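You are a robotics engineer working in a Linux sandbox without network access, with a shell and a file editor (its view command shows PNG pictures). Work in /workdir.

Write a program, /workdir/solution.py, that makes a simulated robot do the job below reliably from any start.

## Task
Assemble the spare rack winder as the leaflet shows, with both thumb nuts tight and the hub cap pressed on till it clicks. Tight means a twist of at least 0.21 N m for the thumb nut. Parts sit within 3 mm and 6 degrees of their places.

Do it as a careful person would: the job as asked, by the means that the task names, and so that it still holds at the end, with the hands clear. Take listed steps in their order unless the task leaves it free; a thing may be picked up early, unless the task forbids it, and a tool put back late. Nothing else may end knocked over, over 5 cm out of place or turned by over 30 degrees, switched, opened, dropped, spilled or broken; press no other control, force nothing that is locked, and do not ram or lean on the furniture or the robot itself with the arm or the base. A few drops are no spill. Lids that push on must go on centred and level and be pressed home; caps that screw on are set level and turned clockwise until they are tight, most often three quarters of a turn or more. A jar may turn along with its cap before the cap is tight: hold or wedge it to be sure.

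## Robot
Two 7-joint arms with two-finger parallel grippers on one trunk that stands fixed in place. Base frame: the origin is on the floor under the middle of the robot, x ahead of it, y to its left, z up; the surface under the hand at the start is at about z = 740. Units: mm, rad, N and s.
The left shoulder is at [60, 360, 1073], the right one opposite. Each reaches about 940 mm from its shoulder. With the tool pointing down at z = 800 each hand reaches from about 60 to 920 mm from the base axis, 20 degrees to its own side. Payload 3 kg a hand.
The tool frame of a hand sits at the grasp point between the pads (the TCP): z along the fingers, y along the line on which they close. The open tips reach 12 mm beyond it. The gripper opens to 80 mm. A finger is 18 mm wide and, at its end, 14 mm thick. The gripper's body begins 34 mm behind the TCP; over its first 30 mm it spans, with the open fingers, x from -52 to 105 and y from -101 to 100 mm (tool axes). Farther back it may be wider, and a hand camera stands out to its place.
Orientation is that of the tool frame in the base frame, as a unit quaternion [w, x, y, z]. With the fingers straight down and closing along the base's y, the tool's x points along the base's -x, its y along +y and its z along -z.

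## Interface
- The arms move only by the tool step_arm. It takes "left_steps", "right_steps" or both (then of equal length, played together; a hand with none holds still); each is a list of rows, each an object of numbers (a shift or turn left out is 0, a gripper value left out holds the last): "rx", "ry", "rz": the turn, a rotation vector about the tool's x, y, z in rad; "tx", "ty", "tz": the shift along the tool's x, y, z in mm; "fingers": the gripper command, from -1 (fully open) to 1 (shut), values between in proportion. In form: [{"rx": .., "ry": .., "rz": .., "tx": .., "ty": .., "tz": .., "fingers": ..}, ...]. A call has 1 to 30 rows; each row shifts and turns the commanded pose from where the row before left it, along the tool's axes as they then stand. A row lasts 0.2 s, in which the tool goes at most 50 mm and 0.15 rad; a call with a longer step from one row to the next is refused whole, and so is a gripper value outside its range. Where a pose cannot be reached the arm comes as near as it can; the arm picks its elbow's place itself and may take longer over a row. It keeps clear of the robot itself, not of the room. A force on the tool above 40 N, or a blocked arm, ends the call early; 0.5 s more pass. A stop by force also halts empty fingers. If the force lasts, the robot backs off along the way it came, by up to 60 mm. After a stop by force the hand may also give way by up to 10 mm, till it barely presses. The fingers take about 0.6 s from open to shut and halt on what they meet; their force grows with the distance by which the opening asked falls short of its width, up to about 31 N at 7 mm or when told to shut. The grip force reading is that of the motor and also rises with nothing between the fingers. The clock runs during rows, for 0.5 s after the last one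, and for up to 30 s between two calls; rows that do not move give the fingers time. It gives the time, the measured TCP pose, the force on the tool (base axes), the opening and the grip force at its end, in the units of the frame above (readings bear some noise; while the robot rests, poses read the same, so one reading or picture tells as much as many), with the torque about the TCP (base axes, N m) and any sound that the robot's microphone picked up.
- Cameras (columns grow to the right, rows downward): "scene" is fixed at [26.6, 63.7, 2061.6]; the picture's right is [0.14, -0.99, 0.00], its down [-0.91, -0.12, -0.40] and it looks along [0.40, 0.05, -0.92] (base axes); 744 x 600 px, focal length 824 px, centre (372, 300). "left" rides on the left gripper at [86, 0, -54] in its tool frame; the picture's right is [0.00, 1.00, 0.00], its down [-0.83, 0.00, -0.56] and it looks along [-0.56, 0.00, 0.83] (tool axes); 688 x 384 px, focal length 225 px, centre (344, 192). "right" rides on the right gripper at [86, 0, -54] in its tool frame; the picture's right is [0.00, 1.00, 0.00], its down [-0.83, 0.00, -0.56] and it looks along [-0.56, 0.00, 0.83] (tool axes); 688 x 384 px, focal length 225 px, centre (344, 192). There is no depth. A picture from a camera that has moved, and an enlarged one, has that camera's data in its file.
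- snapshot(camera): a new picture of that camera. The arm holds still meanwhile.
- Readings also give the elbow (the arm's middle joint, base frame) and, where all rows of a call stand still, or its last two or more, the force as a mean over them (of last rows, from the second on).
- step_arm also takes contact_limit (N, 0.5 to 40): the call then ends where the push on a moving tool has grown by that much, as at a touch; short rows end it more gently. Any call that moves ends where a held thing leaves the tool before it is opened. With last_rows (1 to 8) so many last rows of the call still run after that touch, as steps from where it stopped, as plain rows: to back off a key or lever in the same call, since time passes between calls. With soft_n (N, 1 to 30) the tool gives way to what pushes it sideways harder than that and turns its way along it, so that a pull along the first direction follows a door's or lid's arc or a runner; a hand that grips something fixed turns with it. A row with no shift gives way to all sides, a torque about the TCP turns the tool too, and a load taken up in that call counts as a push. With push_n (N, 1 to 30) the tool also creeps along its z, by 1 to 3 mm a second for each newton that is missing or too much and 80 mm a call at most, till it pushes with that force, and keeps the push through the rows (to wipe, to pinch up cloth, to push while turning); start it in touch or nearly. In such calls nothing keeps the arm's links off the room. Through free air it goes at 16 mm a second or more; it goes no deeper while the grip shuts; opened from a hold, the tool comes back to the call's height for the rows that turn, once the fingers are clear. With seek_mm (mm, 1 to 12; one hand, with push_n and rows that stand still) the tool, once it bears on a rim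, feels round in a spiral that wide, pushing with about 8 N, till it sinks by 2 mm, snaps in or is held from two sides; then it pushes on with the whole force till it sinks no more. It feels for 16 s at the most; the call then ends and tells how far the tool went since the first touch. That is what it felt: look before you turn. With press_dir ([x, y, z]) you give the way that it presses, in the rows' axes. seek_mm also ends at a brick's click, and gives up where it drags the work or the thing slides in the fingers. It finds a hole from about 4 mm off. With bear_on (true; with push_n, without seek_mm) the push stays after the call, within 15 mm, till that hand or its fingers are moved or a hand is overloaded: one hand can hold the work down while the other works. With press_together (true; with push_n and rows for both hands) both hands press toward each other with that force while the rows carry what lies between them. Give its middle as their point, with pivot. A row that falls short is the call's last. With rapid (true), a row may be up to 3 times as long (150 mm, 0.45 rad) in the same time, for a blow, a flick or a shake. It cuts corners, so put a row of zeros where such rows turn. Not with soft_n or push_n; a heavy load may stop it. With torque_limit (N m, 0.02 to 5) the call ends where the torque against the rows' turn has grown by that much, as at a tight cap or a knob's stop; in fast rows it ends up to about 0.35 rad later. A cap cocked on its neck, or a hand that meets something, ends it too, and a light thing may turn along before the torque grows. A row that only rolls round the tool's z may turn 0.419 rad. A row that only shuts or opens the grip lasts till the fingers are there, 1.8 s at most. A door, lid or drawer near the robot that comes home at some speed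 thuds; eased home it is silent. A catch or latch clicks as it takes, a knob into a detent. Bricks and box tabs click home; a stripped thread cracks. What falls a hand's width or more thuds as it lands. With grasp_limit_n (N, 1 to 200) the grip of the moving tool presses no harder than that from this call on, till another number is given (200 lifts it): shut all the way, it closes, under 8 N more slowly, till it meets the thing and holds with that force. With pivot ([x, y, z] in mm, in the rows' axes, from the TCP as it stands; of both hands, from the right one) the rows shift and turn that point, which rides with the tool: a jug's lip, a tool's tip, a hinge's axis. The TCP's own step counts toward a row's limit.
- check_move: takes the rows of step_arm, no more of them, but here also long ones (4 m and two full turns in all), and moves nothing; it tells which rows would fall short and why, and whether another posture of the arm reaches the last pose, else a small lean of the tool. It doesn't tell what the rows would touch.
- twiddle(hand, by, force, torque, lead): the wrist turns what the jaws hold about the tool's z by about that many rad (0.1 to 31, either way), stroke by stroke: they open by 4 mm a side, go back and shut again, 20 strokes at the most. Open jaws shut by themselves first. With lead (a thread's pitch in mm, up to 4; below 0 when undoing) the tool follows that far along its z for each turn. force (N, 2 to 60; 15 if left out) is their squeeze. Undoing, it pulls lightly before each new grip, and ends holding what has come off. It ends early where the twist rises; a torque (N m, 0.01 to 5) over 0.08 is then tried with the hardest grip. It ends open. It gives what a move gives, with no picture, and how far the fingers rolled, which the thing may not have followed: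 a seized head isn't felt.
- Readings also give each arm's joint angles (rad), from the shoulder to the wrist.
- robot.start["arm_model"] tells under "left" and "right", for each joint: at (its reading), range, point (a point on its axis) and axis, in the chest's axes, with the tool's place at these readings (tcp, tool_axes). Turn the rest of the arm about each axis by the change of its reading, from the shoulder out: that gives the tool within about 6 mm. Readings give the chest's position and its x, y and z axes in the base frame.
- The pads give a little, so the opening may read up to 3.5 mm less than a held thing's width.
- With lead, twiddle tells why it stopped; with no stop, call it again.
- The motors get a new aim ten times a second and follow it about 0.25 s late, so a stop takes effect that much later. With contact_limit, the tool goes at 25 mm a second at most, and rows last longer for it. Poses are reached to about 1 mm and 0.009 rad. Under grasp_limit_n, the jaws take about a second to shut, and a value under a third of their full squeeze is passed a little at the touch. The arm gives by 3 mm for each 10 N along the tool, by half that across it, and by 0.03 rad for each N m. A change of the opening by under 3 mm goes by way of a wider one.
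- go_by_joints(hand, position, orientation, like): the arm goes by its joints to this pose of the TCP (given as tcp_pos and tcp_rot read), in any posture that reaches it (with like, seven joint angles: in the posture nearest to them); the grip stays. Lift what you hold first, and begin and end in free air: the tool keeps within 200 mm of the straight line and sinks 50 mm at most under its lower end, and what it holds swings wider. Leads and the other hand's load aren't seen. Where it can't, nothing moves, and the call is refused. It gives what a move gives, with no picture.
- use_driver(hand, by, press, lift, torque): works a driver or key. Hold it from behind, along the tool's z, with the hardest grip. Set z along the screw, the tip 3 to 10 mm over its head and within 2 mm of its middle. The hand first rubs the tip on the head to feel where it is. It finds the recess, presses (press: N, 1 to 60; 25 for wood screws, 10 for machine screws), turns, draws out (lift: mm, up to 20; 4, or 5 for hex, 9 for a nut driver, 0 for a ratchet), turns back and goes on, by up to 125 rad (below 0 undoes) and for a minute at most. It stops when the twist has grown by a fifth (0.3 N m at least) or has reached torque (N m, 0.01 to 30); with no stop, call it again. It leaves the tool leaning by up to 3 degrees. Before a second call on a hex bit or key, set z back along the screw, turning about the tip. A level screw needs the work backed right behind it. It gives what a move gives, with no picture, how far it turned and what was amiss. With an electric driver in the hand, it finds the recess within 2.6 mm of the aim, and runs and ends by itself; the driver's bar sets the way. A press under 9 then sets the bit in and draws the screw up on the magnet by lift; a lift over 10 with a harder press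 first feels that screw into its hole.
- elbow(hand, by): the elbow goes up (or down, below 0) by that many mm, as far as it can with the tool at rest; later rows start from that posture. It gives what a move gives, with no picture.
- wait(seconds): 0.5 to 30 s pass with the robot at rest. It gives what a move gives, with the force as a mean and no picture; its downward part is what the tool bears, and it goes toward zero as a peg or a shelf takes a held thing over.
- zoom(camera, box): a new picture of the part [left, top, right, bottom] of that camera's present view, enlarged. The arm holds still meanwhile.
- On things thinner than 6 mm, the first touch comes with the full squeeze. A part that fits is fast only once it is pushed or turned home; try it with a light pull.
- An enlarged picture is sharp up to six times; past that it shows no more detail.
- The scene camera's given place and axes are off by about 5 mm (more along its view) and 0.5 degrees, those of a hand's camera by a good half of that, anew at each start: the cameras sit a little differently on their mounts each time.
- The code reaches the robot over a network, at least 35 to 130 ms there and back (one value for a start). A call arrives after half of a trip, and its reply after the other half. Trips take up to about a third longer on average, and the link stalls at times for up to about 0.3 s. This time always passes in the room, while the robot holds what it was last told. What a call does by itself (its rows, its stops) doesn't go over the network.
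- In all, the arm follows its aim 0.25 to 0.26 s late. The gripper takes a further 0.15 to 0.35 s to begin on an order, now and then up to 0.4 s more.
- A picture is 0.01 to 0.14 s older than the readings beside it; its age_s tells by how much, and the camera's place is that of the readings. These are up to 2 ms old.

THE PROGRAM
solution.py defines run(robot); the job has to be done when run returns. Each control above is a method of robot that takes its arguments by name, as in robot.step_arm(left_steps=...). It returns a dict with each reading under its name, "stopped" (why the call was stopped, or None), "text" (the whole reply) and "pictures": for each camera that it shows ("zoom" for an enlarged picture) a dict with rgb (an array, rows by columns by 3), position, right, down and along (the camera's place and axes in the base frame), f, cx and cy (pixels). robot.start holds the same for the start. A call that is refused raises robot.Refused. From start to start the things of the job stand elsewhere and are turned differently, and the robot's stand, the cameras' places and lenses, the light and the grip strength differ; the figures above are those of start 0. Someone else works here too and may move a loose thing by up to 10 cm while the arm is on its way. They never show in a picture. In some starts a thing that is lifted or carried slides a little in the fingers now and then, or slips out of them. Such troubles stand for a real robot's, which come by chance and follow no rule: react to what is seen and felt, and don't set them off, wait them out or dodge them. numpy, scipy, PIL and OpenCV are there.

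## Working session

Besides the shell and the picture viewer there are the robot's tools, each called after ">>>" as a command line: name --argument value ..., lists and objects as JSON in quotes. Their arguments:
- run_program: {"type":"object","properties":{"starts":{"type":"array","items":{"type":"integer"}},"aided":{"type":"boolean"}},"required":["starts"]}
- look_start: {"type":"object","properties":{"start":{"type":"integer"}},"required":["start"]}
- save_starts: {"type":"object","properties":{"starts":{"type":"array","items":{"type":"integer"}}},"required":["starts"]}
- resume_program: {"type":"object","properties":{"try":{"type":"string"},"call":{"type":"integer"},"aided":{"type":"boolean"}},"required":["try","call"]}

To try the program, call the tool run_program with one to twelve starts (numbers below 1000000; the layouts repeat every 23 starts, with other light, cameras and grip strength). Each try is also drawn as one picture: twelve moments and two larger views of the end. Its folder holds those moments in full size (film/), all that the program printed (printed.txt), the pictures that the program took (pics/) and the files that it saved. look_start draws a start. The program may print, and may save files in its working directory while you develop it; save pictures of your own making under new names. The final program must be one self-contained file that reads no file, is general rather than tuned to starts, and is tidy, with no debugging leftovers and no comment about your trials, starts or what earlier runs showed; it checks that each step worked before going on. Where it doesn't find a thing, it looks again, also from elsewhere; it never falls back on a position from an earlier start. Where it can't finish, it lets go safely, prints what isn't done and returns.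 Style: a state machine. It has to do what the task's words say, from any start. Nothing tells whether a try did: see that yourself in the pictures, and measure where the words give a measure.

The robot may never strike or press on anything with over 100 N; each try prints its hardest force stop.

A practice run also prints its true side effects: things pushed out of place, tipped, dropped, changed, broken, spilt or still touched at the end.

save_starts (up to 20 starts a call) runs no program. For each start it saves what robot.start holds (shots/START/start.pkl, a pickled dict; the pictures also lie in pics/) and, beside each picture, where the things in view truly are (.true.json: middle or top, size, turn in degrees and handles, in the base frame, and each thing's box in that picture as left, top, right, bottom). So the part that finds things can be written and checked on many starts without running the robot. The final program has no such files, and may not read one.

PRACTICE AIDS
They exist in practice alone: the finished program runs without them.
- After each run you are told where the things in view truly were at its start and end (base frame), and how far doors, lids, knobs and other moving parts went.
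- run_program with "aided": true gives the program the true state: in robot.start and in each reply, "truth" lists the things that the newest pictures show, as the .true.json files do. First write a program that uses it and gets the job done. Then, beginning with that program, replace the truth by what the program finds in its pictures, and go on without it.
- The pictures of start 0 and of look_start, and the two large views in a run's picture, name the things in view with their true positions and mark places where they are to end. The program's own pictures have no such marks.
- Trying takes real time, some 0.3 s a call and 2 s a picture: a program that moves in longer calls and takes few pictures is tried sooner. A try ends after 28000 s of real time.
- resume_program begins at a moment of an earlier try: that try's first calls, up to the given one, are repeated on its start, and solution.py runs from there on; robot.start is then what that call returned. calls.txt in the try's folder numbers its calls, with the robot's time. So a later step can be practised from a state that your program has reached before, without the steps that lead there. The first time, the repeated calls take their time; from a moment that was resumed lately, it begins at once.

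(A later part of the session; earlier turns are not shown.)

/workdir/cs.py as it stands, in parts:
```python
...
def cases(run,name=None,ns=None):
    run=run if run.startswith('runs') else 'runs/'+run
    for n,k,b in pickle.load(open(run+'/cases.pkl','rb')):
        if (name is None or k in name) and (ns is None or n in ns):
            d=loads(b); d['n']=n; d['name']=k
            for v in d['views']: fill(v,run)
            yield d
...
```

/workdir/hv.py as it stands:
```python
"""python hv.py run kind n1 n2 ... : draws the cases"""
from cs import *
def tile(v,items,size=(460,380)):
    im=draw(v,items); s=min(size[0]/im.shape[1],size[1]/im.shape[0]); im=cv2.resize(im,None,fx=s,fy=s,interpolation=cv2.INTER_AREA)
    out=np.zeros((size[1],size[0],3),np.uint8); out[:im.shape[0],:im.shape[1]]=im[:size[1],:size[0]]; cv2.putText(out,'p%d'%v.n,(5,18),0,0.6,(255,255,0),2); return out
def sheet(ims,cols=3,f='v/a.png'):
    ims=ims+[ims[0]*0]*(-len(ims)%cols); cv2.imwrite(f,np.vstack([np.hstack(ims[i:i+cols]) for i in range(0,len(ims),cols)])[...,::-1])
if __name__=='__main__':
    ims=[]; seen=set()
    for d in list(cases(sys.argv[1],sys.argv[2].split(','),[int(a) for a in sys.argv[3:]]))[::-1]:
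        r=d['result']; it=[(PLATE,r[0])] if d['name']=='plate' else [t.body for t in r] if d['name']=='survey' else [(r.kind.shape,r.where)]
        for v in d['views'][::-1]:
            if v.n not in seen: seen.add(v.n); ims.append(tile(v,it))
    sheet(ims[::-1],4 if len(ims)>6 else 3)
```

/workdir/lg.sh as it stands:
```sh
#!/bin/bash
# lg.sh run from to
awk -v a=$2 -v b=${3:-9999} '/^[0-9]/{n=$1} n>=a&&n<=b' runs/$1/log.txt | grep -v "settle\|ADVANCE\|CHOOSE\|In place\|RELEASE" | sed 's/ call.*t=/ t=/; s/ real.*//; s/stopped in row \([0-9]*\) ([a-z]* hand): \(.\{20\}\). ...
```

```bash
cd /workdir && cat src/b_parts.py src/d_find.py src/i_pose.py
```

```text
# --------------------------------------------------------------------------
# The winder. Each part has its origin under its bore, with z up the bore.
# --------------------------------------------------------------------------

TABLE = 740.0
PLATE_TOP = 8.0
# Posts on the wall plate: x, y, radius, height of the tip.
POSTS = {"left stud": (-72, 0, 3.9, 76.5), "axle": (-20, 0, 3.9, 65.2), "shaft": (25, 0, 3.9, 104),
         "right stud": (72, 0, 3.9, 76.5), "pin": (50, -30, 2.6, 29), "stop": (31, -36.4, 3, 16.5)}


def box(x0, x1, y0, y1, z0, z1):
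    return prism(oblong(x0, x1, y0, y1), z0, z1)


def bore(radius, height, x=0.0):
    return [(circle(radius, (x, 0), 24), 0, -1), (circle(radius, (x, 0), 24), height, 1)]


def wheel(teeth, profile, height):
    return prism(toothed(teeth, profile), 0, height, core=circle(min(r for _, r in profile)))


PLATE = Shape(
    [prism(oblong(-104.7, 104.7, -49.9, 49.9, 12), 1.5, PLATE_TOP)]
    + [lathe((r, PLATE_TOP), (r, top - 1), (r - 1, top), centre=(x, y)) for x, y, r, top in POSTS.values()],
    [(circle(2.5, (92 * a, 37 * b), 18), PLATE_TOP, 1) for a in (-1, 1) for b in (-1, 1)]
    + [(oblong(-75.2, -15, -47, -34.7), PLATE_TOP, 1)], spacing=2)
RATCHET = Shape([wheel(12, [(0, 16), (0.06, 12.6)], 10), rod(7.9, 10, 26)], bore(4.4, 26), spacing=0.8)
PAWL = Shape([rod(6.95, 0, 19.8), prism([(4, -4.7), (27.7, -1.3), (24.1, 3), (4, 5.2)], 0.5, 8.8)],
             bore(3.3, 19.8), spacing=0.8)
DRUM = Shape([rod(27, 0.3, 1.8), rod(26.2, 1.8, 12), rod(27, 12, 13.7)], bore(4.4, 13.7))
LARGE_GEAR = Shape([wheel(44, [(-0.34, 32), (-0.1, 35.3), (0.1, 35.3), (0.34, 32)], 7.8), rod(12, 7.8, 18)],
                   bore(4.3, 18), spacing=1.5)
SMALL_GEAR = Shape([wheel(14, [(-0.32, 9.9), (-0.11, 12.8), (0.11, 12.8), (0.32, 9.9)], 20)], bore(4.4, 20))
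SLEEVE = Shape([rod(8.9, 0, 47.3)], bore(4.5, 47.3))
COVER = Shape([box(-86, 86, -22, 22, 0, 7.9)],
              [ring for x in (-72, -20, 25, 72) for ring in bore(4.9, 7.9, x)]
              + [(np.array([(-55, 2.4 * s), (-35, 2.4 * s), (-45, 14.3 * s)]), 7.9, 1) for s in (1, -1)])
NUT = Shape([rod(8, 0, 5), rod(13.55, 5, 15)], bore(4.2, 15), spacing=0.8)
CRANK = Shape([rod(10, 0, 30), prism([(6.5, -7.5), (85.7, -5.8), (85.7, 5.8), (6.5, 7.5)], 22, 30),
               lathe((5.4, 30), (8.1, 33.5), (9, 37), (9, 66.5), (8.3, 68.7), (6.5, 70), centre=(80, 0))], bore(4.4, 30))
CAP = Shape([lathe((10.4, 0), (10.4, 12.8), (6.3, 15), (1, 16))], bore(4.4, 16)[:1], spacing=0.8)

# One finger, from the face of its pad outward along y.
FINGER = Shape([box(-9.5, 9.5, -0.5, 15, -10, 12.5), box(-11, 11, 11, 27, -40, -21),
                Solid((oblong(-11, 11, 15, 27), -27), (oblong(-9.5, 9.5, 8, 15), -10))], spacing=50)


PALM = Shape([Solid((oblong(-30, 30, -102, 102), -66), (oblong(-19, 19, -102, 102), -34))], spacing=50)


def hand_parts(tool, opening):
    return [(PALM, tool)] + [(FINGER, tool @ turn(EZ, a) @ shift(0, opening / 2, 0)) for a in (0, 180)]
# --------------------------------------------------------------------------
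# Maps of the bench, made from several views
# --------------------------------------------------------------------------

CELL = 2.0
MAP_CORNER, MAP_SIZE = np.array([250.0, -700.0]), (400, 700)
BOARD_TOP = TABLE + 9


def cells(points):
    """Row and column of the map cells under the points."""
    index = ((points[..., :2] - MAP_CORNER) / CELL).astype(int)
    return np.clip(index[..., 0], 0, MAP_SIZE[0] - 1), np.clip(index[..., 1], 0, MAP_SIZE[1] - 1)


def cell_middles(rows, columns):
    return MAP_CORNER + CELL * (np.stack([rows, columns], -1) + 0.5)


def out_of_reach():
    middles = cell_middles(*np.indices(MAP_SIZE))
    return np.hypot(middles[..., 0] - 60, np.abs(middles[..., 1]) - 360) > 915


def disc(radius):
    reach = int(radius / CELL + 0.5)
    return cv2.getStructuringElement(cv2.MORPH_ELLIPSE, (2 * reach + 1, 2 * reach + 1))


def level_to_picture(view, z):
    """The homography from map (column, row) at a height to a view's pixel indices."""
    x0, y0 = MAP_CORNER + CELL / 2
    level = np.array([[0, CELL, x0], [CELL, 0, y0], [0, 0, z], [0, 0, 1]])
    lens = np.array([[view.f, 0, view.middle[0] - 0.5], [0, view.f, view.middle[1] - 0.5], [0, 0, 1]])
    return lens @ inverse(view.pose)[:3] @ level


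def on_level(view, label, z):
    """A view's labels as they fall on the map at a height."""
    return cv2.warpPerspective(label, level_to_picture(view, z), MAP_SIZE[::-1], borderValue=UNSEEN,
                               flags=cv2.INTER_NEAREST | cv2.WARP_INVERSE_MAP)


class Scan:
    """What views show of the bench. Space is free where one sees the bare bench through it."""

    def __init__(self, views):
        self.views = views
        boards = self.find_boards()
        self.floor = np.where(cv2.dilate(boards, disc(6)) > 0, BOARD_TOP, TABLE).astype(np.float32)
        rims = cv2.morphologyEx(boards, cv2.MORPH_GRADIENT, disc(10)) > 0
        self.labels = [self.label(view, np.where(rims, EDGE, boards).astype(np.uint8)) for view in views]
        self.heights, self.bare = self.carve()
        covered = np.uint8(~self.bare)
        size = int(84 / CELL) | 1
        wide = cv2.morphologyEx(np.pad(covered, size, constant_values=1), cv2.MORPH_OPEN, np.ones((size, size)))
        wide = wide[size:-size, size:-size]
        self.furniture = (cv2.dilate(wide, disc(8)) & cv2.dilate(covered, disc(2))) > 0
        self.fringe = cv2.dilate(wide, disc(16)) > 0
        self.slices = np.array([self.slice(TABLE + z) for z in (7, 13, 19)])

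    @staticmethod
    def label(view, surface):
        """The view's materials. Those of the bench count only in wide patches where the surface has them."""
        label = view.materials().copy()
        due = cv2.warpPerspective(surface, level_to_picture(view, BOARD_TOP), tuple(view.size), flags=cv2.INTER_NEAREST)
        bare = np.uint8((label <= GREEN) & ((label == due) | (due == EDGE)))
        _, patch, stats, _ = cv2.connectedComponentsWithStats(cv2.erode(bare, np.ones((5, 5))))
        wide = np.uint8((patch > 0) & (stats[patch, cv2.CC_STAT_AREA] > 500))
        label[(label <= GREEN) & (cv2.dilate(wide, np.ones((3, 3))) == 0)] = EDGE
        return label

    def slice(self, z):
        return np.array([on_level(view, label, z) for view, label in zip(self.views, self.labels)])

    def find_boards(self):
        """A map of the bench's material: wood, or that of a parts board."""
        votes = np.array([on_level(view, view.materials(), BOARD_TOP) for view in self.views])
        boards = np.zeros(MAP_SIZE, np.uint8)
        for material in (BEIGE, GREEN):
            mask = np.uint8((votes == material).sum(0) > 0.6 * (votes != UNSEEN).sum(0))
            outlines = cv2.findContours(cv2.morphologyEx(mask, cv2.MORPH_OPEN, disc(5)),
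                                        cv2.RETR_EXTERNAL, cv2.CHAIN_APPROX_SIMPLE)[0]
            outline = max(outlines, key=cv2.contourArea, default=None)
            if outline is not None and cv2.contourArea(outline) * CELL ** 2 > 120 ** 2:
                cv2.fillConvexPoly(boards, np.int32(cv2.boxPoints(cv2.minAreaRect(outline)).round()), material)
        return boards

    def carve(self):
        """The height of each cell, and whether it is bare. What is too tall to see over is taken to lean back."""
        heights = np.full(MAP_SIZE, np.nan, np.float32)
        for z in TABLE + np.r_[4:64:6, 64:240:12]:
            labels = self.slice(z)
            free = (labels <= GREEN).any(0) & (z > self.floor)
            heights[free & np.isnan(heights)] = z
        heights[np.isnan(heights)] = z
        bare = heights < self.floor + 6
        rows = np.arange(MAP_SIZE[0])[:, None]
        front = np.maximum.accumulate(np.where(bare, rows, -1), 0)
        leaning = np.minimum(heights, TABLE + 15 + 1.5 * CELL * (rows - front))
        heights = np.where(bare | (front < 0), self.floor, np.where(heights > TABLE + 70, leaning, heights))
        return cv2.medianBlur(heights.astype(np.float32), 3), bare

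    def share(self, materials):
        """Per cell, the share of the views that see one of the materials just above the bench."""
        hits = np.isin(self.slices, materials).sum(1)
        seen = (self.slices != UNSEEN).sum(1)
        return np.where(seen >= 2, hits / np.maximum(seen, 1), 0).max(0).astype(np.float32)


def footprint(shape, where, margin=0):
    mask = np.zeros(MAP_SIZE, np.uint8)
    for solid in shape.solids:
        cv2.fillConvexPoly(mask, cv2.convexHull(np.int32(np.column_stack(cells(apply(where, solid.corners))[::-1]))), 1)
    return cv2.dilate(mask, disc(margin)) > 0
# --------------------------------------------------------------------------
# Following known things by sight
# --------------------------------------------------------------------------

def lying_flat(where):
    return shift(*where[:2, 3], TABLE) @ turn(EZ, heading(where[:3, 0]))


def straightened(thing, slack):
    """The thing, set exactly on end if it is seen so within some degrees."""
    axis = thing.where[:3, 2]
    end = EZ * np.sign(axis[2])
    where = about(thing.centre, swing(axis, end)) @ thing.where if angle_between(axis, end) < slack else thing.where
    return Thing(thing.kind, where, thing.likeness, examined=True)


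def follow_plate(where, views, span=5):
    """The wall plate's pose, sought within a span (mm) of where it was, and how well the views agree."""
    across = np.linspace(-span, span, 2 * int(span ** 0.65) + 1)
    blur = (across[1] - across[0]) / 2
    starts = [best_shift(PLATE, where @ turn(EZ, a), views, lattice(across, across, [0]), blur)
              for a in np.arange(-(span // 12), span // 12 + 1) * 4]
    starts = [where] + best_of(starts, 3)
    fits = [fit(PLATE, start, views, (2 * blur, 2, 2, 1.5, 1, 0.7, 0.5), FLAT) for start in starts]
    return max(((agreement(PLATE, where, views), where) for where in fits), key=by_cost)[::-1]


def is_hidden(shape, where, view):
    """Whether too few of the shape's edges can show in a view to fix its place."""
    _, _, normals, weights = trace(shape, where, view)
    return np.linalg.eigvalsh(normals.T @ (normals * weights[:, None]))[0] < 5


def follow_loose(thing, view):
    """A thing on the bench as one more view shows it."""
    freedom = FLAT[:, :2] if thing.kind.round else FLAT
    where = fit(thing.kind.plain, thing.where, [view], (3, 2.5, 2, 1.5, 1), freedom)
    return judge(thing.kind, where, [view])


def follow_held(kind, grasp, view):
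    """The held part. It may have slid between the pads, turned about their line or rolled about its own."""
    hold, views = grasp.hold, [view]
    guess, closing = view.tool @ grasp.held, view.tool[:3, 1]
    across = unit(np.cross(closing, apply(guess, hold.point) - view.eye))
    deeper, slides = np.cross(across, closing), np.arange(-12, 12.5, 0.75)[:, None] * across

    def own_axis(where):
        return (where @ hold.frame)[:3, 2]

    def settled(start):
        axes = np.column_stack([closing, own_axis(start), np.cross(closing, own_axis(start))])
        limits = dict(freedom=block_diag(view.tool[:3, :3], axes), pivot=apply(start, hold.point),
                      doubt=np.array([4, 0.5, 4, 0.1, 0.05, 0.015]))
        return sharpen(kind, fit(kind.plain, start, views, (2, 1.5, 1.5, 1), **limits), views, **limits)

    def merit(where):
        slid = np.linalg.norm(apply(where, hold.point) - apply(guess, hold.point))
        turned = angle_between(where[:3, 2], guess[:3, 2]) if kind.round else 2.5 * turn_between(where, guess)
        return agreement(kind.shape, where, views, 1.5) - 0.003 * slid - 0.001 * turned

    where, passes = guess, [(kind.plain, closing, 32), (kind.shape, closing, 20)]
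    if kind in (K_PAWL, K_CRANK):
        passes.insert(0, (kind.plain, own_axis(guess), 88))
    for shape, axis, most in passes:
        tries = [pose(depth * deeper) @ about(apply(where, hold.point), turn(axis, angle)) @ where
                 for depth in range(-8, 9, 4) for angle in range(-most, most + 1, 4)]
        starts = best_of([best_shift(shape, start, views, slides, 0.5) for start in tries], 6)
        where = max(map(settled, [where] + starts), key=merit)
    return appraise(kind, where, views)


def follow_mounted(step, plate, views):
    """The step's part at whatever height and spin it has on its post."""
    kind, place = step.kind, plate @ step.place
    spins = np.arange(0, 360, 5) if kind in (K_PAWL, K_CRANK) else [0]
    rises = np.arange(0, step.gates[0] - step.seat, 1.0)[:, None] * EZ
    starts = [best_shift(kind.plain, place @ turn(EZ, a), views, rises, 1.5 if len(spins) > 1 else 0.7) for a in spins]
    starts = [place] + best_of(starts, 3)
    limits = dict(doubt=np.array([0.05, 0.05, 5, 0.002, 0.002, 0.2]))
    fits = [sharpen(kind, fit(kind.plain, start, views, (2.5, 2, 1.5), pivot=start[:3, 3], **limits), views,
                    pivot=start[:3, 3], **limits) for start in starts]
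    return likeliest(appraise(kind, raised(where, max(place[2, 3] - 1 - where[2, 3], 0)), views) for where in fits)
```

```bash
cd /workdir && export OMP_NUM_THREADS=1; W=210 ./lg.sh 023_start3 66 92; ls runs/023_start3 | grep -v ck; ls runs/023_start3/pics | tail -3
```

```text
66 SET_DOWN [crank handle to a free spot] t=547
 held p266 d [-2.1 0.7 0.4] r [-0.1 -0.9 -0.1] L1.22 op16.8
69 INSPECT [large gear on the axle] t=556
 examine p274 large gear [687.5 431.2 749.4] t[-0.4 0.1] y7.7 off 0.6 L0.98
70 PLAN [large gear on the axle] t=564
 grasp left c8 lean0 op40 h0 [687. 431. 771.] tilt0 tw99 st550
71 GRASP [large gear on the axle] t=564
 loose p277 [-0.4 -0.5] L0.58
72 CARRY [large gear on the axle] t=584
 held p285 d [-0.5 -0.1 0.1] r [-0. 0. -0.1] L0.92 op23.5
 TESTDROP large gear row 30 at [-59.2 8.7 128.9]
 >> carry: test drop
73 RECOVER [large gear on the axle] t=595
 >> The large gear has slipped out of the fingers.
75 SURVEY [large gear on the axle] t=598
 found 3s plate [ 713 -140] t2 1.13, cap [ 425 -177] t5 1.20, nut [535 -18] t4 1.24, gear [489 348] t9 0.99, sleeve [ 662 -125] t1 1.10, sleeve [732 47] t2 1.16, handle [432 -18] t16 0.97, gear [695 185] t3 0.9
77 INSPECT [large gear on the axle] t=636
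 examine p320 large gear [696.4 184.6 751.3] t[-0.5 1.2] y7.5 off 2.5 L0.85
78 PLAN [large gear on the axle] t=653
 grasp left c8 lean0 op40 h0 [696. 185. 773.] tilt0 tw-96 st578
79 GRASP [large gear on the axle] t=653
 loose p323 [1.2 0.5] L0.50
 >> The large gear does not show under the hand.
80 INSPECT [large gear on the axle] t=669
 examine p327 large gear [696.5 185.1 759.6] t179 y171.2 off 9.7 L0.85
81 PLAN [large gear on the axle] t=674
 grasp left c149 lean150 op80 h1 [698. 189. 764.] tilt30 tw-59 st602
82 GRASP [large gear on the axle] t=674
 loose p330 [0.6 1.2] L0.54
 >> The fingers did not close on the large gear.
83 INSPECT [large gear on the axle] t=697
 examine p339 large gear [696.8 185.2 759.4] t178 y171.1 off 0.6 L0.83
84 PLAN [large gear on the axle] t=704
 grasp left c139 lean-156 op80 h1 [700. 184. 761.] tilt24 tw43 st676
85 GRASP [large gear on the axle] t=704
 loose p342 [-0.7 -0.5] L0.41
 >> The large gear does not show under the hand.
86 INSPECT [large gear on the axle] t=721
 examine p346 large gear [696.4 184.5 759.4] t180 y162.8 off 1.0 L0.96
87 PLAN [large gear on the axle] t=727
 grasp left c150 lean-144 op80 h1 [700. 188. 764.] tilt36 tw98 st657
88 GRASP [large gear on the axle] t=727
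 loose p349 [-0.4 -0.3] L0.31
 >> The large gear does not show under the hand.
89 INSPECT [large gear on the axle] t=743
 examine p353 large gear [696.6 184.7 759.5] t180 y162.9 off 0.3 L0.91
90 PLAN [large gear on the axle] t=751
 grasp left c150 lean150 op80 h1 [700. 188. 764.] tilt30 tw-83 st648
91 GRASP [large gear on the axle] t=751
 loose p357 [0.9 0.7] L0.54
 >> The fingers did not close on the large gear.
92 INSPECT [large gear on the axle] t=778
 examine p366 large gear [697.5 183.9 758.8] t180 y162.8 off 1.3 L0.89
calls.txt
cases.pkl
film
film.png
log.txt
pics
printed.txt
solution.py
701_zoom.png
703_zoom.json
703_zoom.png
```

```bash
cd /workdir && cat src/c_view.py
```

```text
# --------------------------------------------------------------------------
# Pictures and the fitting of shapes to their edges
# --------------------------------------------------------------------------

FLAT = np.eye(6)[:, [0, 1, 5]]


def sample(image, uv):
    """Interpolated values of an image at pixel coordinates of any array shape."""
    flat = (uv.reshape(-1, 2) - 0.5).astype(np.float32)
    rows = -(-len(flat) // 1024)
    grid = np.resize(flat, (rows * 1024, 2)).reshape(rows, 1024, 2)
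    out = cv2.remap(image, grid, None, cv2.INTER_LINEAR, borderMode=cv2.BORDER_REPLICATE)
    return out.reshape(rows * 1024, -1)[:len(flat)].reshape(uv.shape[:-1] + image.shape[2:])


def camera_pose(picture):
    axes = np.array([picture[k] for k in ("right", "down", "along")], float).T
    return pose(picture["position"], Rotation.from_matrix(axes).as_matrix())


# Materials by their two log colour ratios, less those of the wooden bench.
WOOD, BEIGE, GREEN, GOLD, RED, BLUE, GREY, STEEL, OTHER, DARK, UNSEEN, EDGE = range(12)
PALETTE = [(WOOD, 0, 0), (WOOD, 0, 0.06), (BEIGE, -0.115, -0.08), (GREEN, -0.46, -0.11), (GREEN, -0.36, -0.13),
           (GOLD, 0.05, 0.45), (GOLD, -0.1, 0.35), (RED, 0.5, -0.15), (BLUE, -0.55, -0.78), (GREY, -0.17, -0.22),
           (GREY, -0.2, -0.3), (STEEL, -0.27, -0.35), (OTHER, -0.48, -0.48)]


class Camera:
    """A camera: its pose in the frame that carries it, its lens, and the colour it gives the bench."""

    def __init__(self, link, name, carrier):
        picture = link.now["pictures"][name]
        self.link, self.name, self.mount = link, name, inverse(carrier) @ camera_pose(picture)
        self.f, self.middle = picture["f"], np.array([picture["cx"], picture["cy"]], float)
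        self.wood, self.calibrated = None, False

    def snapshot(self, carrier, blockers):
        return View(self.link.call("snapshot", camera=self.name)["pictures"][self.name], self, carrier, blockers)

    def zoom(self, carrier, shape, where, margin, bodies=()):
        """An enlarged view of a shape with a margin (mm) round it, among bodies that may hide it."""
        eye, points = carrier @ self.mount, apply(where, shape.sample)
        local = apply(inverse(eye), (points[:, None] + margin * np.vstack([np.eye(3), -np.eye(3)])).reshape(-1, 3))
        uv = self.middle + self.f * local[:, :2] / np.maximum(local[:, 2:], 20)
        low = np.clip(uv.min(0), 0, 2 * self.middle - 30)
        high = np.clip(uv.max(0), low + 30, 2 * self.middle)
        reply = self.link.call("zoom", camera=self.name, box=np.r_[low, high].astype(int).tolist())
        blockers = [(body, at) for body, at in bodies if body in (FINGER, PALM)
                    or body.hides(apply(inverse(at), points), apply(inverse(at), eye[:3, 3])).any()]
        return View(reply["pictures"]["zoom"], self, carrier, blockers)

    def learn_wood(self, views):
        """Takes the commonest colour on the near half of the bench for that of its wood."""
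        near = lattice(range(380, 580, 8), range(-450, 551, 8), [TABLE])
        self.wood = np.median(np.vstack([sample(view.colours(1.2), view.project(near))[view.shows(near)]
                                         for view in views]), 0)
        pixels = np.vstack([view.colours(1.2)[::4, ::4].reshape(-1, 3) for view in views])
        for _ in range(2):
            alike = pixels[np.abs(pixels - self.wood)[:, 1:].max(1) < 0.08]
            self.wood = np.median(alike, 0)
        self.wood = np.median(alike[alike[:, 0] > self.wood[0]], 0)


class View:
    """One picture. `blockers` are (shape, pose) pairs that may hide what is looked for."""

    def __init__(self, picture, camera, tool, blockers=()):
        self.rgb, self.camera, self.tool = np.asarray(picture["rgb"]), camera, tool
        self.f, self.middle = picture["f"], np.array([picture["cx"], picture["cy"]], float)
        self.size = np.array(self.rgb.shape[1::-1])
        self.blockers, self.cache = list(blockers), {}

    @property
    def pose(self):
        return self.tool @ self.camera.mount

    @property
    def eye(self):
        return self.pose[:3, 3]

    def project(self, points):
        local = apply(inverse(self.pose), points)
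        return self.middle + self.f * local[..., :2] / np.maximum(local[..., 2:], 1e-3)

    def ray(self, uv):
        return unit(self.pose[:3, :3] @ np.append((np.asarray(uv) - self.middle) / self.f, 1))

    def scale(self, point):
        """Pixels to the millimetre at a point."""
        return self.f / max(apply(inverse(self.pose), point)[2], 1.0)

    def shows(self, points, margin=2):
        uv = self.project(points)
        seen = ((uv > margin) & (uv < self.size - margin)).all(-1) & (np.linalg.norm(points - self.eye, axis=-1) > 40)
        for shape, where in self.blockers:
            back = inverse(where)
            seen[seen] = ~shape.hides(apply(back, points[seen]), apply(back, self.eye))
        return seen

    def colours(self, blur=0.7):
        """Log brightness and two log colour ratios, which shadows leave nearly alone."""
        key = ("colours", blur)
        if key not in self.cache:
            r, g, b = cv2.split(np.log(cv2.GaussianBlur(self.rgb.astype(np.float32), (0, 0), blur) + 10))
            self.cache[key] = cv2.merge([(r + g + b) / 3, r - g, g - b])
        return self.cache[key]

    def silhouette(self, things):
        """A mask of the pixels that the (shape, pose) pairs cover."""
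        mask = np.zeros(self.rgb.shape[:2], np.uint8)
        for shape, where in things:
            for solid in shape.solids:
                uv = np.clip(self.project(apply(where, solid.corners)), -8000, 8000) - 0.5
                cv2.fillConvexPoly(mask, cv2.convexHull(np.int32(uv * 4)), 1, shift=2)
        return mask

    def materials(self):
        """The material at each pixel."""
        if "materials" not in self.cache:
            light, a, b = cv2.split(self.colours(1.2) - self.camera.wood)
            nearest = np.argmin([2 * (a - pa) ** 2 + (b - pb) ** 2 for _, pa, pb in PALETTE], 0)
            label = np.uint8([entry[0] for entry in PALETTE])[nearest]
            label[np.isin(label, (GREY, STEEL)) & (light < -0.75) | (label <= BEIGE) & (light < -1.1)] = DARK
            label[cv2.dilate(self.silhouette(self.blockers), np.ones((9, 9))) > 0] = UNSEEN
            self.cache["materials"] = label
        return self.cache["materials"]

    def grain(self, blur):
        """The local edge direction as (cos, sin) of its doubled angle, short where edges are faint."""
        key = ("grain", blur)
        if key not in self.cache:
            image = self.colours(0.7 if blur < 2 else 1.2) * np.float32([1, 2, 2])
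            gx, gy = (cv2.Sobel(image, cv2.CV_32F, *d, scale=1 / 8) for d in ((1, 0), (0, 1)))
            xx, xy, yy = ((a * b).sum(2) for a, b in ((gx, gx), (gx, gy), (gy, gy)))
            level = xx + yy + 4 * np.median(xx + yy) + 2e-4
            field = cv2.merge([(xx - yy) / level, 2 * xy / level]).astype(np.float32)
            self.cache[key] = cv2.GaussianBlur(field, (0, 0), blur)
        return self.cache[key]


def trace(shape, where, view, most=600):
    """The shape's visible edge points in a view: places, pixels, unit normals and weights."""
    index = shape.visible(apply(inverse(where), view.eye), most)
    points = apply(where, shape.points[index])
    seen = view.shows(points)
    index, points = index[seen], points[seen]
    uv = view.project(points)
    step = view.project(points + 0.1 * shape.tangents[index] @ where[:3, :3].T) - uv
    length = np.linalg.norm(step, axis=1) / (0.1 * view.scale(apply(where, shape.centre)))
    return points, uv, unit(step[:, ::-1] * (1, -1)), shape.weights[index] * np.minimum(length, 1)


def find_edges(view, uv, normals, reach):
    """For each pixel, how far along its normal the likeliest edge lies, and how clear it is (0..1)."""
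    stride = max(0.7, reach / 10)
    offsets = np.arange(-int(reach / stride) - 2, int(reach / stride) + 3) * stride
    image = view.colours(0.7 if stride < 1.2 else 1.2)
    line = uv[:, None] + offsets[:, None] * normals[:, None]
    side = 1.5 * normals[:, None, ::-1] * (1, -1)
    profile = sum(sample(image, line + k * side) for k in (-1, 0, 1)) * (np.float32([1, 2, 2]) / 3)
    slope = np.linalg.norm(profile[:, 2:] - profile[:, :-2], axis=2)
    left, mid, right = slope[:, :-2], slope[:, 1:-1], slope[:, 2:]
    clear = mid / (mid + 0.12)
    merit = np.where((mid >= left) & (mid >= right), clear, 0) * np.exp(-(offsets[2:-2] / reach) ** 2)
    pick = np.arange(len(uv)), merit.argmax(1)
    fine = 0.5 * (right[pick] - left[pick]) / np.maximum(2 * mid[pick] - left[pick] - right[pick], 1e-6)
    return offsets[2:-2][pick[1]] + stride * np.clip(fine, -1, 1), np.where(merit[pick] > 0, clear[pick], 0)


def edge_equations(shape, where, view, reach):
    """Linear equations (mm) for the edges' misfit: points, their push directions, misfits, weights."""
    points, uv, normals, weights = trace(shape, where, view)
    if len(points) < 5:
        return np.zeros((0, 3)), np.zeros((0, 3)), np.zeros(0), np.zeros(0)
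    scale = view.scale(apply(where, shape.centre))
    window = max(reach * scale, 2.0)
    offset, clear = find_edges(view, uv, normals, window)
    local = apply(inverse(view.pose), points)
    push = np.column_stack([normals, -(normals * local[:, :2]).sum(1) / local[:, 2]]) @ view.pose[:3, :3].T
    size = np.linalg.norm(push, axis=1)
    weights = weights * clear ** 2 / (1 + (offset / (0.35 * window)) ** 2)
    return points, push / size[:, None], offset * local[:, 2] / view.f / size, weights


def moved(where, step, pivot):
    """The pose after a small step (shift, rotation vector) about a pivot."""
    return pose(step[:3]) @ about(pivot, pose(rotation=from_rotvec(step[3:]))) @ where


def fit(shape, where, views, reaches, freedom=np.eye(6), doubt=np.inf, pivot=None):
    """Draws a pose onto the edges in the views, looking as far as each of the reaches (mm) in turn.

    The columns of `freedom` are the steps allowed; `doubt` is how far the given pose may be off along each.
    """
    own_pivot = shape.centre if pivot is None else apply(inverse(where), pivot)
    damping = freedom.T @ np.diag([0.3] * 3 + [0.3 * shape.radius ** 2] * 3) @ freedom
    gone = np.zeros(freedom.shape[1])
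    spring = (0.6 / (gone + doubt)) ** 2
    for reach in reaches:
        pivot = apply(where, own_pivot)
        points, push, misfit, weights = (np.concatenate(column) for column in zip(
            *[edge_equations(shape, where, view, reach) for view in views]))
        rows = np.hstack([push, np.cross(points - pivot, push)]) @ freedom
        normal = rows.T @ (rows * weights[:, None]) + damping + np.diag(spring)
        step = np.linalg.solve(normal, rows.T @ (weights * misfit) - spring * gone)
        where, gone = moved(where, freedom @ step, pivot), gone + step
    return where


def calibrate(shape, where, views, reaches):
    """Fits the cameras' mounts together with the pose of a shape that lies flat on the bench."""
    cameras = list(dict.fromkeys(view.camera for view in views))
    for reach in reaches:
        size = 3 + 6 * len(cameras)
        normal, right = np.eye(size) * 0.3, np.zeros(size)
        for view in views:
            points, push, misfit, weights = edge_equations(shape, where, view, reach)
            rows, at, axes = np.zeros((len(points), size)), 3 + 6 * cameras.index(view.camera), view.pose[:3, :3]
            rows[:, :3] = np.hstack([push, np.cross(points - where[:3, 3], push) / 50]) @ FLAT
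            rows[:, at:at + 6] = -np.hstack([push @ axes, np.cross(points - view.eye, push) @ axes / 400])
            normal += rows.T @ (rows * weights[:, None])
            right += rows.T @ (weights * misfit)
        step = np.linalg.solve(normal, right)
        where = moved(where, FLAT @ (step[:3] / (1, 1, 50)), where[:3, 3])
        for camera, change in zip(cameras, step[3:].reshape(-1, 6)):
            camera.mount = camera.mount @ pose(change[:3], from_rotvec(change[3:] / 400))
    return where


def doubled(normals):
    x, y = normals.T
    return np.column_stack([x * x - y * y, 2 * x * y])


def agreement(shape, where, views, blur=0.8):
    """How well the shape's edges lie on edges of the same direction: about 0 by chance, 1 at best."""
    total = weight = 0.0
    for view in views:
        _, uv, normals, weights = trace(shape, where, view)
        if len(uv):
            total += weights @ (sample(view.grain(blur), uv) * doubled(normals)).sum(1)
            weight += weights.sum()
    return total / (weight + 5)


def best_of(scored, count):
    """The poses with the highest scores among (score, pose) pairs."""
    return [where for _, where in sorted(scored, key=lambda entry: -entry[0])[:count]]


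def best_shift(shape, where, views, shifts, blur):
    """The best agreement over some shifts of the pose, and that pose; blur is in mm."""
    centre = apply(where, shape.centre)
    total, weight = np.zeros(len(shifts)), 2.0
    for view in views:
        _, uv, normals, weights = trace(shape, where, view, 110)
        if len(uv):
            offsets = view.project(centre + shifts) - view.project(centre)
            grain = view.grain(2 ** round(np.log2(max(blur * view.scale(centre), 1))))
            found = sample(grain, uv + offsets[:, None]).reshape(len(shifts), -1)
            total += found @ (doubled(normals) * weights[:, None]).ravel()
            weight += weights.sum()
    return total.max() / weight, pose(shifts[total.argmax()]) @ where
```

```bash
cd /workdir && export OMP_NUM_THREADS=1; python hv.py 023_start3 examine,loose 77 79 80 86 92 && cp v/a.png v/c3.png; W=230 ./lg.sh 023_start17 100 | head -70
```

```text
100 INSPECT [small gear on the shaft] t=858
 examine p428 thumb nut [ 904.8 -291.3 740.6] t[-0.3 -1.1] y2.0 off 1.2 L1.11
 examine p428 small gear [ 898.2 -287.9 744.2] t29 y-20.9 off 6.7 L0.51
102 SURVEY [small gear on the shaft] t=873
 found 7s plate [ 813 -240] t3 1.09, cap [577 -60] t17 1.08, sleeve [ 456 -218] t1 1.20, sleeve [ 660 -125] t3 1.15, handle [807 77] t92 0.95, nut [ 570 -344] t4 1.25, nut [ 906 -292] t5 1.17 MISSING ['small gear']
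104 INSPECT [small gear on the shaft] t=919
 examine p458 thumb nut [ 569.8 -343.6 740. ] t[ 0.7 -1.5] y-176.8 off 0.4 L1.15
 examine p458 small gear [ 573. -338.4 755. ] t94 y6.9 off 7.8 L0.45
106 INSPECT [small gear on the shaft] t=941
 examine p462 thumb nut [ 905.4 -291.5 740.3] t[-0.3 -1. ] y5.4 off 0.9 L1.06
 examine p462 small gear [ 896.7 -297.2 749.6] t86 y75.9 off 3.3 L0.49
108 SURVEY [small gear on the shaft] t=958
 found 4s plate [ 813 -240] t2 1.11, cap [578 -60] t10 1.15, sleeve [ 456 -218] t1 1.18, sleeve [ 660 -125] t2 1.15, handle [808 77] t91 0.94, nut [ 571 -343] t7 1.27, nut [ 905 -292] t5 1.17, gear [746 100] t60 0.90 MISSING []
110 INSPECT [small gear on the shaft] t=1003
 examine p491 small gear [737.4 103. 755.2] t58 y-13.5 off 1.1 L0.15
 examine p491 thumb nut [741.1 98.8 763. ] t55 y0.7 off 7.5 L0.52
 examine p493 small gear [751.8 99.6 765.3] t94 y-59.6 off 6.3 L-0.10
 examine p493 thumb nut [739.7 100.6 765.4] t56 y0.0 off 9.6 L0.53
112 INSPECT [small gear on the shaft] t=1029
 examine p498 thumb nut [ 570. -343.6 740.1] t[ 0.6 -1.3] y-56.0 off 1.3 L1.15
 examine p498 small gear [ 556.5 -347.8 753.1] t88 y83.0 off 9.2 L0.42
114 INSPECT [small gear on the shaft] t=1056
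 examine p502 thumb nut [ 905.4 -291.3 740.2] t[-0.5 -1.3] y12.7 off 0.5 L1.11
 examine p502 small gear [ 896.3 -297.6 749.4] t90 y123.2 off 2.1 L0.49
116 SURVEY [small gear on the shaft] t=1074
 found 5s plate [ 813 -240] t1 1.08, cap [577 -60] t9 1.14, sleeve [ 455 -218] t0 1.20, sleeve [ 660 -125] t1 1.17, handle [807 77] t91 0.92, nut [ 570 -344] t3 1.28, nut [ 906 -292] t6 1.16, gear [746 99] t86 0.80 MISSING []
118 INSPECT [small gear on the shaft] t=1119
 examine p531 small gear [737.9 102.3 755.2] t56 y-11.3 off 3.7 L0.25
 examine p531 thumb nut [738.2 100.7 761.5] t58 y-25.6 off 8.7 L0.61
 examine p533 small gear [737. 102.6 756.5] t55 y-11.3 off 5.3 L0.29
 examine p533 thumb nut [754.9 97.2 767.7] t124 y-1.4 off 6.7 L0.30
 >> The small gear is not where it seemed to be.
119 SURVEY [small gear on the shaft] t=1146
 found 5s plate [ 813 -240] t2 1.08, cap [577 -60] t13 1.13, sleeve [ 455 -219] t0 1.20, sleeve [ 661 -126] t2 1.19, handle [807 76] t91 0.97, nut [ 570 -344] t3 1.28, nut [ 905 -292] t5 1.17 MISSING ['small gear']
121 INSPECT [small gear on the shaft] t=1201
 examine p562 thumb nut [ 570.6 -343.8 739.9] t[-0.2 -0.7] y-3.4 off 0.8 L1.10
 examine p562 small gear [ 577.5 -340.6 755.5] t98 y-45.7 off 7.0 L0.43
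123 INSPECT [small gear on the shaft] t=1217
 examine p566 thumb nut [ 906.3 -291.5 739.8] t[-0.9 -1. ] y24.2 off 1.1 L1.09
 examine p566 small gear [ 908.5 -300.7 751.9] t95 y-110.9 off 3.8 L0.46
125 LET_GO [small gear on the shaft] t=1232
126 FINISH [small gear on the shaft] t=1239
 >> Not done: small gear on the shaft.
 >> Not done: spacer sleeve on the left stud.
 >> Not done: spacer sleeve on the right stud.
 >> Not done: cover plate on the sleeves.
 >> Not done: thumb nut on the left stud.
 >> Not done: thumb nut on the right stud.
 >> Not done: crank handle on the shaft.
 >> Not done: hub cap on the shaft.
```

View /workdir/v/c3.png

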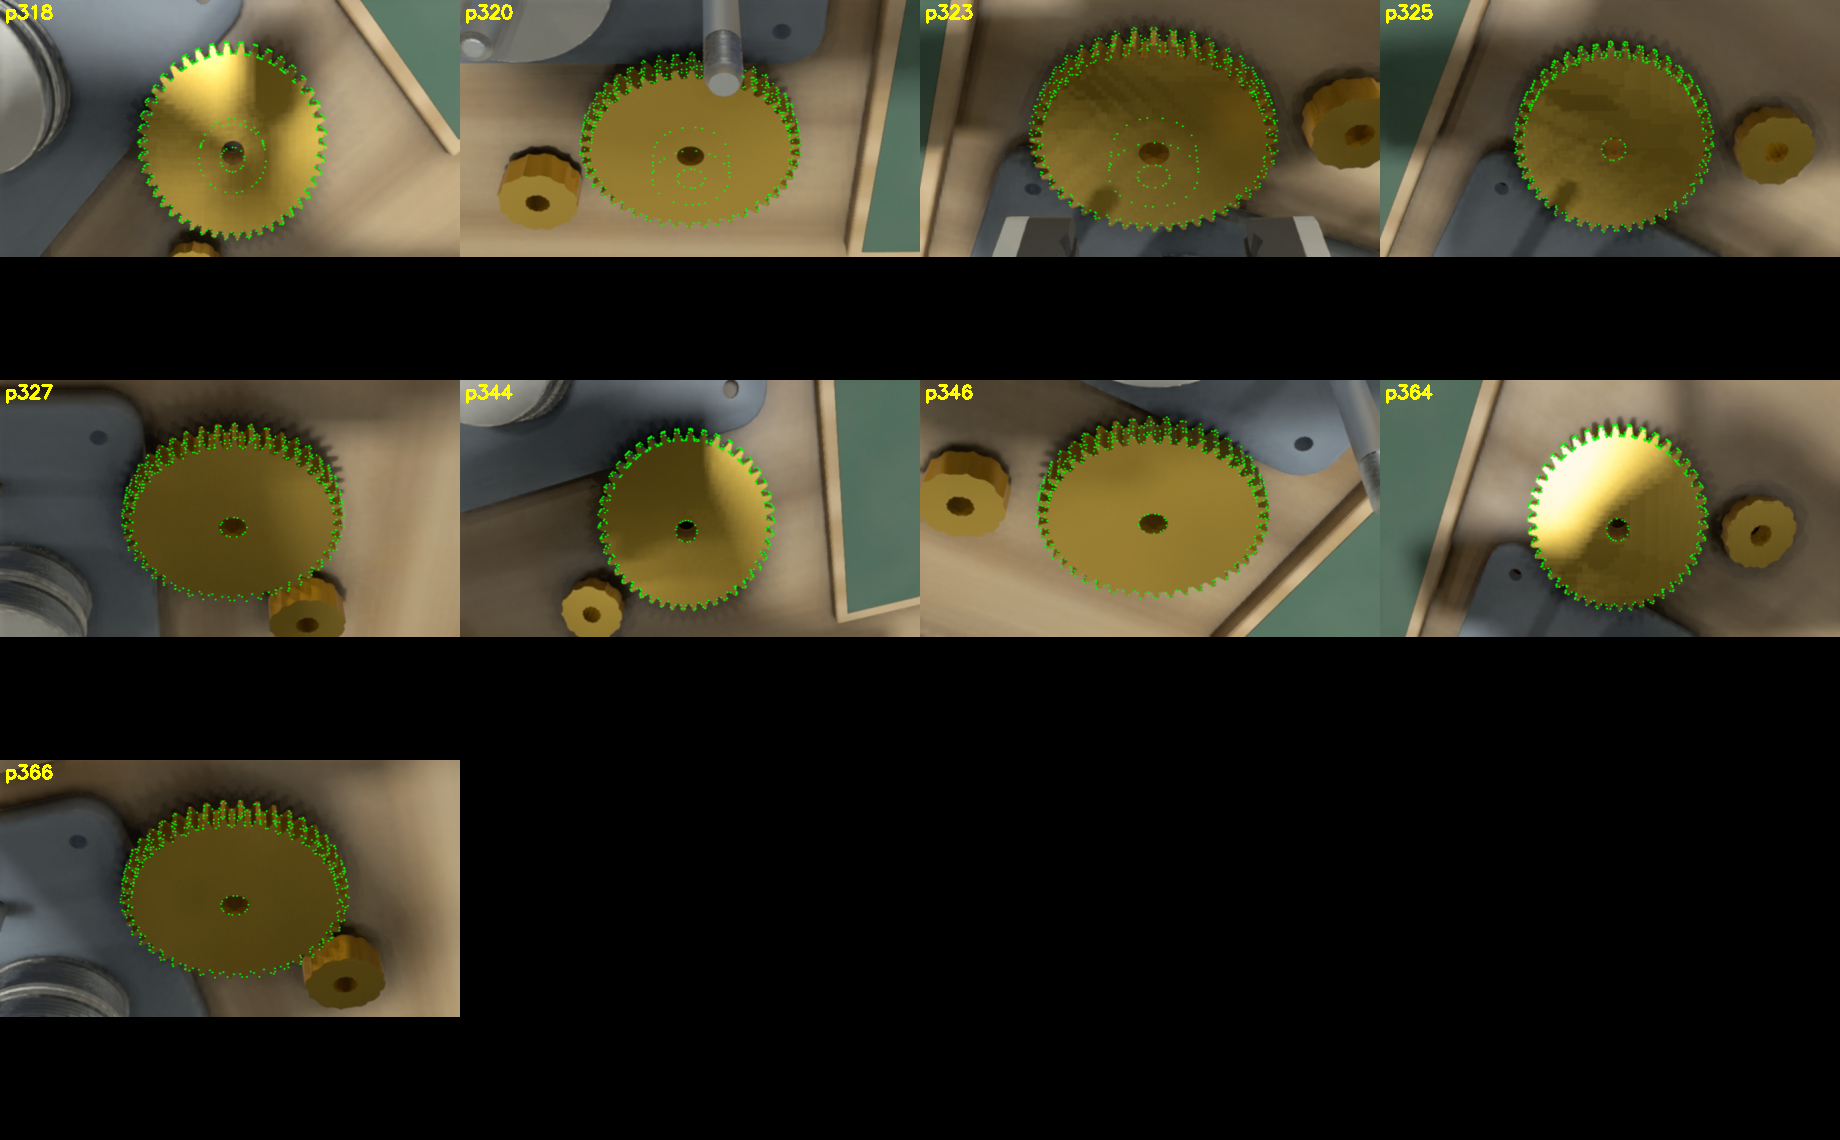

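```bash
cd /workdir && export OMP_NUM_THREADS=1; cat > hv2.py <<'EOF'
from hv import *
# python hv2.py run:n run:n ...
ims=[]
for a in sys.argv[1:]:
    run,n=a.split(':'); ds=list(cases('023_start'+run if '_' not in run else run,['examine'],[int(n)]))
    d=max(ds,key=lambda d:(len(d['views']),d['result'].likeness)); r=d['result']
    for v in (d['views']+d['views'])[:2]:
        t=tile(v,[(r.kind.shape,r.where)],(440,300)); cv2.putText(t,'%s L%.2f'%(a,r.likeness),(5,292),0,0.6,(255,255,0),2); ims.append(t)
sheet(ims,4)
EOF
for s in 0 5 9 10 11 16 20; do echo == $s; grep -E "^[0-9]+ INSPECT|examine|TESTDROP" runs/023_start$s/log.txt | awk '/INSPECT/{n=$1} /examine/{print n,$0} /TESTDROP/{print}' | tac | sed '/TESTDROP/q' | tac | cut -c1-110 | head -14; done
```

```text
== 0
    TESTDROP thumb nut row 6 at [ 84.7 -20.6  99.2]
185     examine p779 thumb nut [589.2 -21.5 748.1] t[-0.9 -0. ] y1.3 off 1.4 L1.07 3.3s
185     examine p779 small gear [583.5 -16.4 752. ] t32 y-38.0 off 5.6 L0.50 5.1s
190     examine p787 thumb nut [589.1 -21.6 748.1] t[-0.8  1. ] y1.7 off 0.1 L1.09 2.4s
190     examine p787 small gear [584.1 -23.8 748.8] t22 y81.7 off 3.2 L0.49 3.0s
195     examine p795 thumb nut [588.9 -21.5 748.4] t[-0.6  0.2] y90.6 off 0.4 L1.10 2.3s
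195     examine p795 small gear [583.8 -24.1 749.3] t21 y53.9 off 4.0 L0.47 2.8s
200     examine p803 thumb nut [589.1 -21.5 748. ] t[-0.7  0.6] y89.3 off 0.5 L1.11 2.5s
200     examine p803 small gear [584.  -23.9 748.8] t20 y54.4 off 3.2 L0.48 3.0s
205     examine p811 thumb nut [589.  -21.9 748.2] t[-0.7  1. ] y88.9 off 0.4 L1.10 2.4s
205     examine p811 small gear [590.7 -23.  743.9] t[-6.   3.6] y-0.3 off 2.0 L0.51 2.9s
210     examine p819 thumb nut [588.7 -21.6 748.4] t[-0.4  0.5] y89.5 off 0.5 L1.11 2.3s
210     examine p819 small gear [583.9 -24.  749. ] t21 y54.6 off 3.4 L0.48 2.9s
215     examine p827 thumb nut [589.  -21.4 748.3] t[-0.7  0.3] y91.3 off 0.3 L1.11 2.4s
== 5
    TESTDROP small gear row 11 at [ 25.9   0.5 130.2]
65     examine p252 small gear [614.8  11.1 761.7] t54 y27.3 off 15.5 L-0.03 5.5s
65     examine p252 thumb nut [626.2   9.7 765.5] t78 y54.2 off 11.6 L0.35 3.2s
65     examine p254 small gear [624.8   8.8 756. ] t58 y77.5 off 6.2 L-0.05 8.2s
65     examine p254 thumb nut [626.1   9.6 765.5] t83 y71.8 off 11.0 L0.31 4.9s
68     examine p284 thumb nut [ 650.6 -220.7  749. ] t[-0.8 -0.1] y-5.3 off 0.4 L1.09 2.5s
68     examine p284 small gear [ 652.2 -220.   744.8] t[-5.7 -1.4] y4.1 off 2.0 L0.55 3.0s
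70     examine p288 thumb nut [507.6 -12.6 740.4] t[-1.6  1.3] y8.7 off 0.5 L1.15 2.4s
70     examine p288 small gear [511.3  -6.  751. ] t92 y-25.4 off 4.1 L0.48 2.9s
74     examine p318 thumb nut [ 650.1 -220.7  749.1] t[-0.9 -0.2] y-5.5 off 0.5 L1.07 2.5s
74     examine p318 small gear [ 643.3 -221.1  751.7] t29 y28.3 off 4.6 L0.50 3.0s
76     examine p322 thumb nut [507.9 -12.4 740.1] t[-1.4  0.7] y8.0 off 0.8 L1.15 2.5s
76     examine p322 small gear [506.3 -25.1 750.1] t91 y179.0 off 4.4 L0.45 3.1s
80     examine p351 small gear [628.2  24.  759. ] t90 y20.9 off 1.2 L0.59 5.8s
== 9
    TESTDROP thumb nut row 14 at [ -14.1 -197.2   86. ]
== 10
    TESTDROP crank handle row 31 at [ 31.7 -38.8 158.2]
209     examine p1020 crank handle [733.4   2.3 764.2] t91 y137.5 off 8.2 L0.67 7.7s
212     examine p1032 crank handle [733.7 -73.  759.2] t98 y90.9 off 6.6 L0.34 6.8s
== 11
    TESTDROP crank handle row 26 at [ 69.9   2.6 168.6]
188     examine p860 crank handle [569.  100.  741.4] t21 y87.4 off 12.6 L0.30 6.6s
193     examine p914 crank handle [589.1 133.6 747.8] t20 y-78.8 off 10.6 L0.53 7.3s
193     examine p916 crank handle [589.1 133.6 747.8] t20 y-78.8 off 10.6 L0.53 10.6s
198     examine p924 crank handle [596.2 128.3 757.9] t[5.5 4.2] y-91.5 off 29.3 L0.36 9.0s
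198     examine p926 crank handle [562.3 121.7 753.2] t94 y-89.1 off 16.6 L0.28 12.7s
== 16
    TESTDROP cover plate row 12 at [ -1.9  -0.4 124.4]
131     examine p520 cover plate [688.   -2.6 744. ] t[10.8 -0.3] y-90.9 off 0.7 L1.08 5.1s
134     examine p531 cover plate [679.9  17.9 746.1] t[12.3  0.4] y87.4 off 8.0 L0.66 5.3s
137     examine p544 cover plate [676.4  -3.  745.4] t[16.  -0.1] y-90.2 off 10.2 L0.97 4.8s
140     examine p560 cover plate [687.7  21.6 747.5] t[7.6 4.2] y90.5 off 13.6 L0.66 3.9s
143     examine p572 cover plate [732.9 -46.3 764.2] t[-8.6 -1.4] y89.1 off 20.7 L0.11 2.7s
146     examine p601 cover plate [692.  -1. 740.] t[ 0.7 -0.1] y-91.3 off 0.6 L1.14 3.9s
149     examine p611 cover plate [692.  -20.6 739.7] t[0.4 0.2] y-90.7 off 1.1 L0.87 3.0s
154     examine p619 cover plate [692. -21. 740.] t[-0.1  0. ] y-90.8 off 0.5 L1.06 4.5s
159     examine p627 cover plate [692.  -20.7 740.3] t[-0.1  0.1] y-90.8 off 0.4 L1.06 4.5s
164     examine p635 cover plate [692.1 -20.8 740. ] t[-0.1  0.2] y-90.9 off 0.4 L1.04 4.5s
169     examine p643 cover plate [692.4 -20.9 739.3] t[-0.5  0.5] y-91.0 off 0.7 L1.05 4.6s
174     examine p651 cover plate [692.2 -20.9 739.7] t[-0.3  0.2] y-90.9 off 0.4 L1.05 4.3s
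179     examine p659 cover plate [692.1 -20.6 739.9] t[0.  0.2] y-90.9 off 0.4 L1.07 4.5s
== 20
    TESTDROP hub cap row 10 at [ 64.  -11.5 124.6]
251     examine p1255 hub cap [ 606.  -124.1  748.1] t[-1.   0.6] y-153.2 off 0.9 L1.27 2.2s
256     examine p1263 hub cap [ 605.9 -124.1  748.7] t[-1.6  0.1] y117.6 off 0.6 L1.23 2.1s
261     examine p1271 hub cap [ 606.1 -123.9  748.3] t[-1.5  0. ] y155.5 off 0.5 L1.24 2.2s
266     examine p1279 hub cap [ 606.1 -123.9  748.2] t[-1.5 -0. ] y119.2 off 0.1 L1.24 2.2s
271     examine p1287 hub cap [ 606.1 -123.6  748.1] t[-1.4 -0.2] y153.3 off 0.3 L1.24 2.1s
276     examine p1295 hub cap [ 605.9 -124.   748.3] t[-1.4 -0.1] y1.7 off 0.5 L1.23 2.1s
281     examine p1303 hub cap [ 605.7 -124.   748.5] t[-1.5  0.1] y119.9 off 0.2 L1.23 2.1s
286     examine p1311 hub cap [ 605.7 -124.   748.3] t[-1.5 -0. ] y124.2 off 0.2 L1.25 2.1s
291     examine p1319 hub cap [ 606.1 -124.   748.3] t[-1.5 -0.1] y-0.1 off 0.4 L1.24 2.0s
296     examine p1327 hub cap [ 605.7 -124.   748.5] t[-1.4 -0.1] y3.4 off 0.4 L1.25 2.0s
301     examine p1335 hub cap [ 606.1 -124.   747.9] t[-0.7 -1.1] y-2.4 off 0.8 L1.16 2.0s
306     examine p1343 hub cap [ 606.1 -123.9  748.4] t[-1.1 -0.8] y-1.0 off 0.5 L1.22 2.0s
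311     examine p1351 hub cap [ 606.5 -124.   747.4] t[-1.5 -0.2] y117.0 off 1.1 L1.25 2.1s
```

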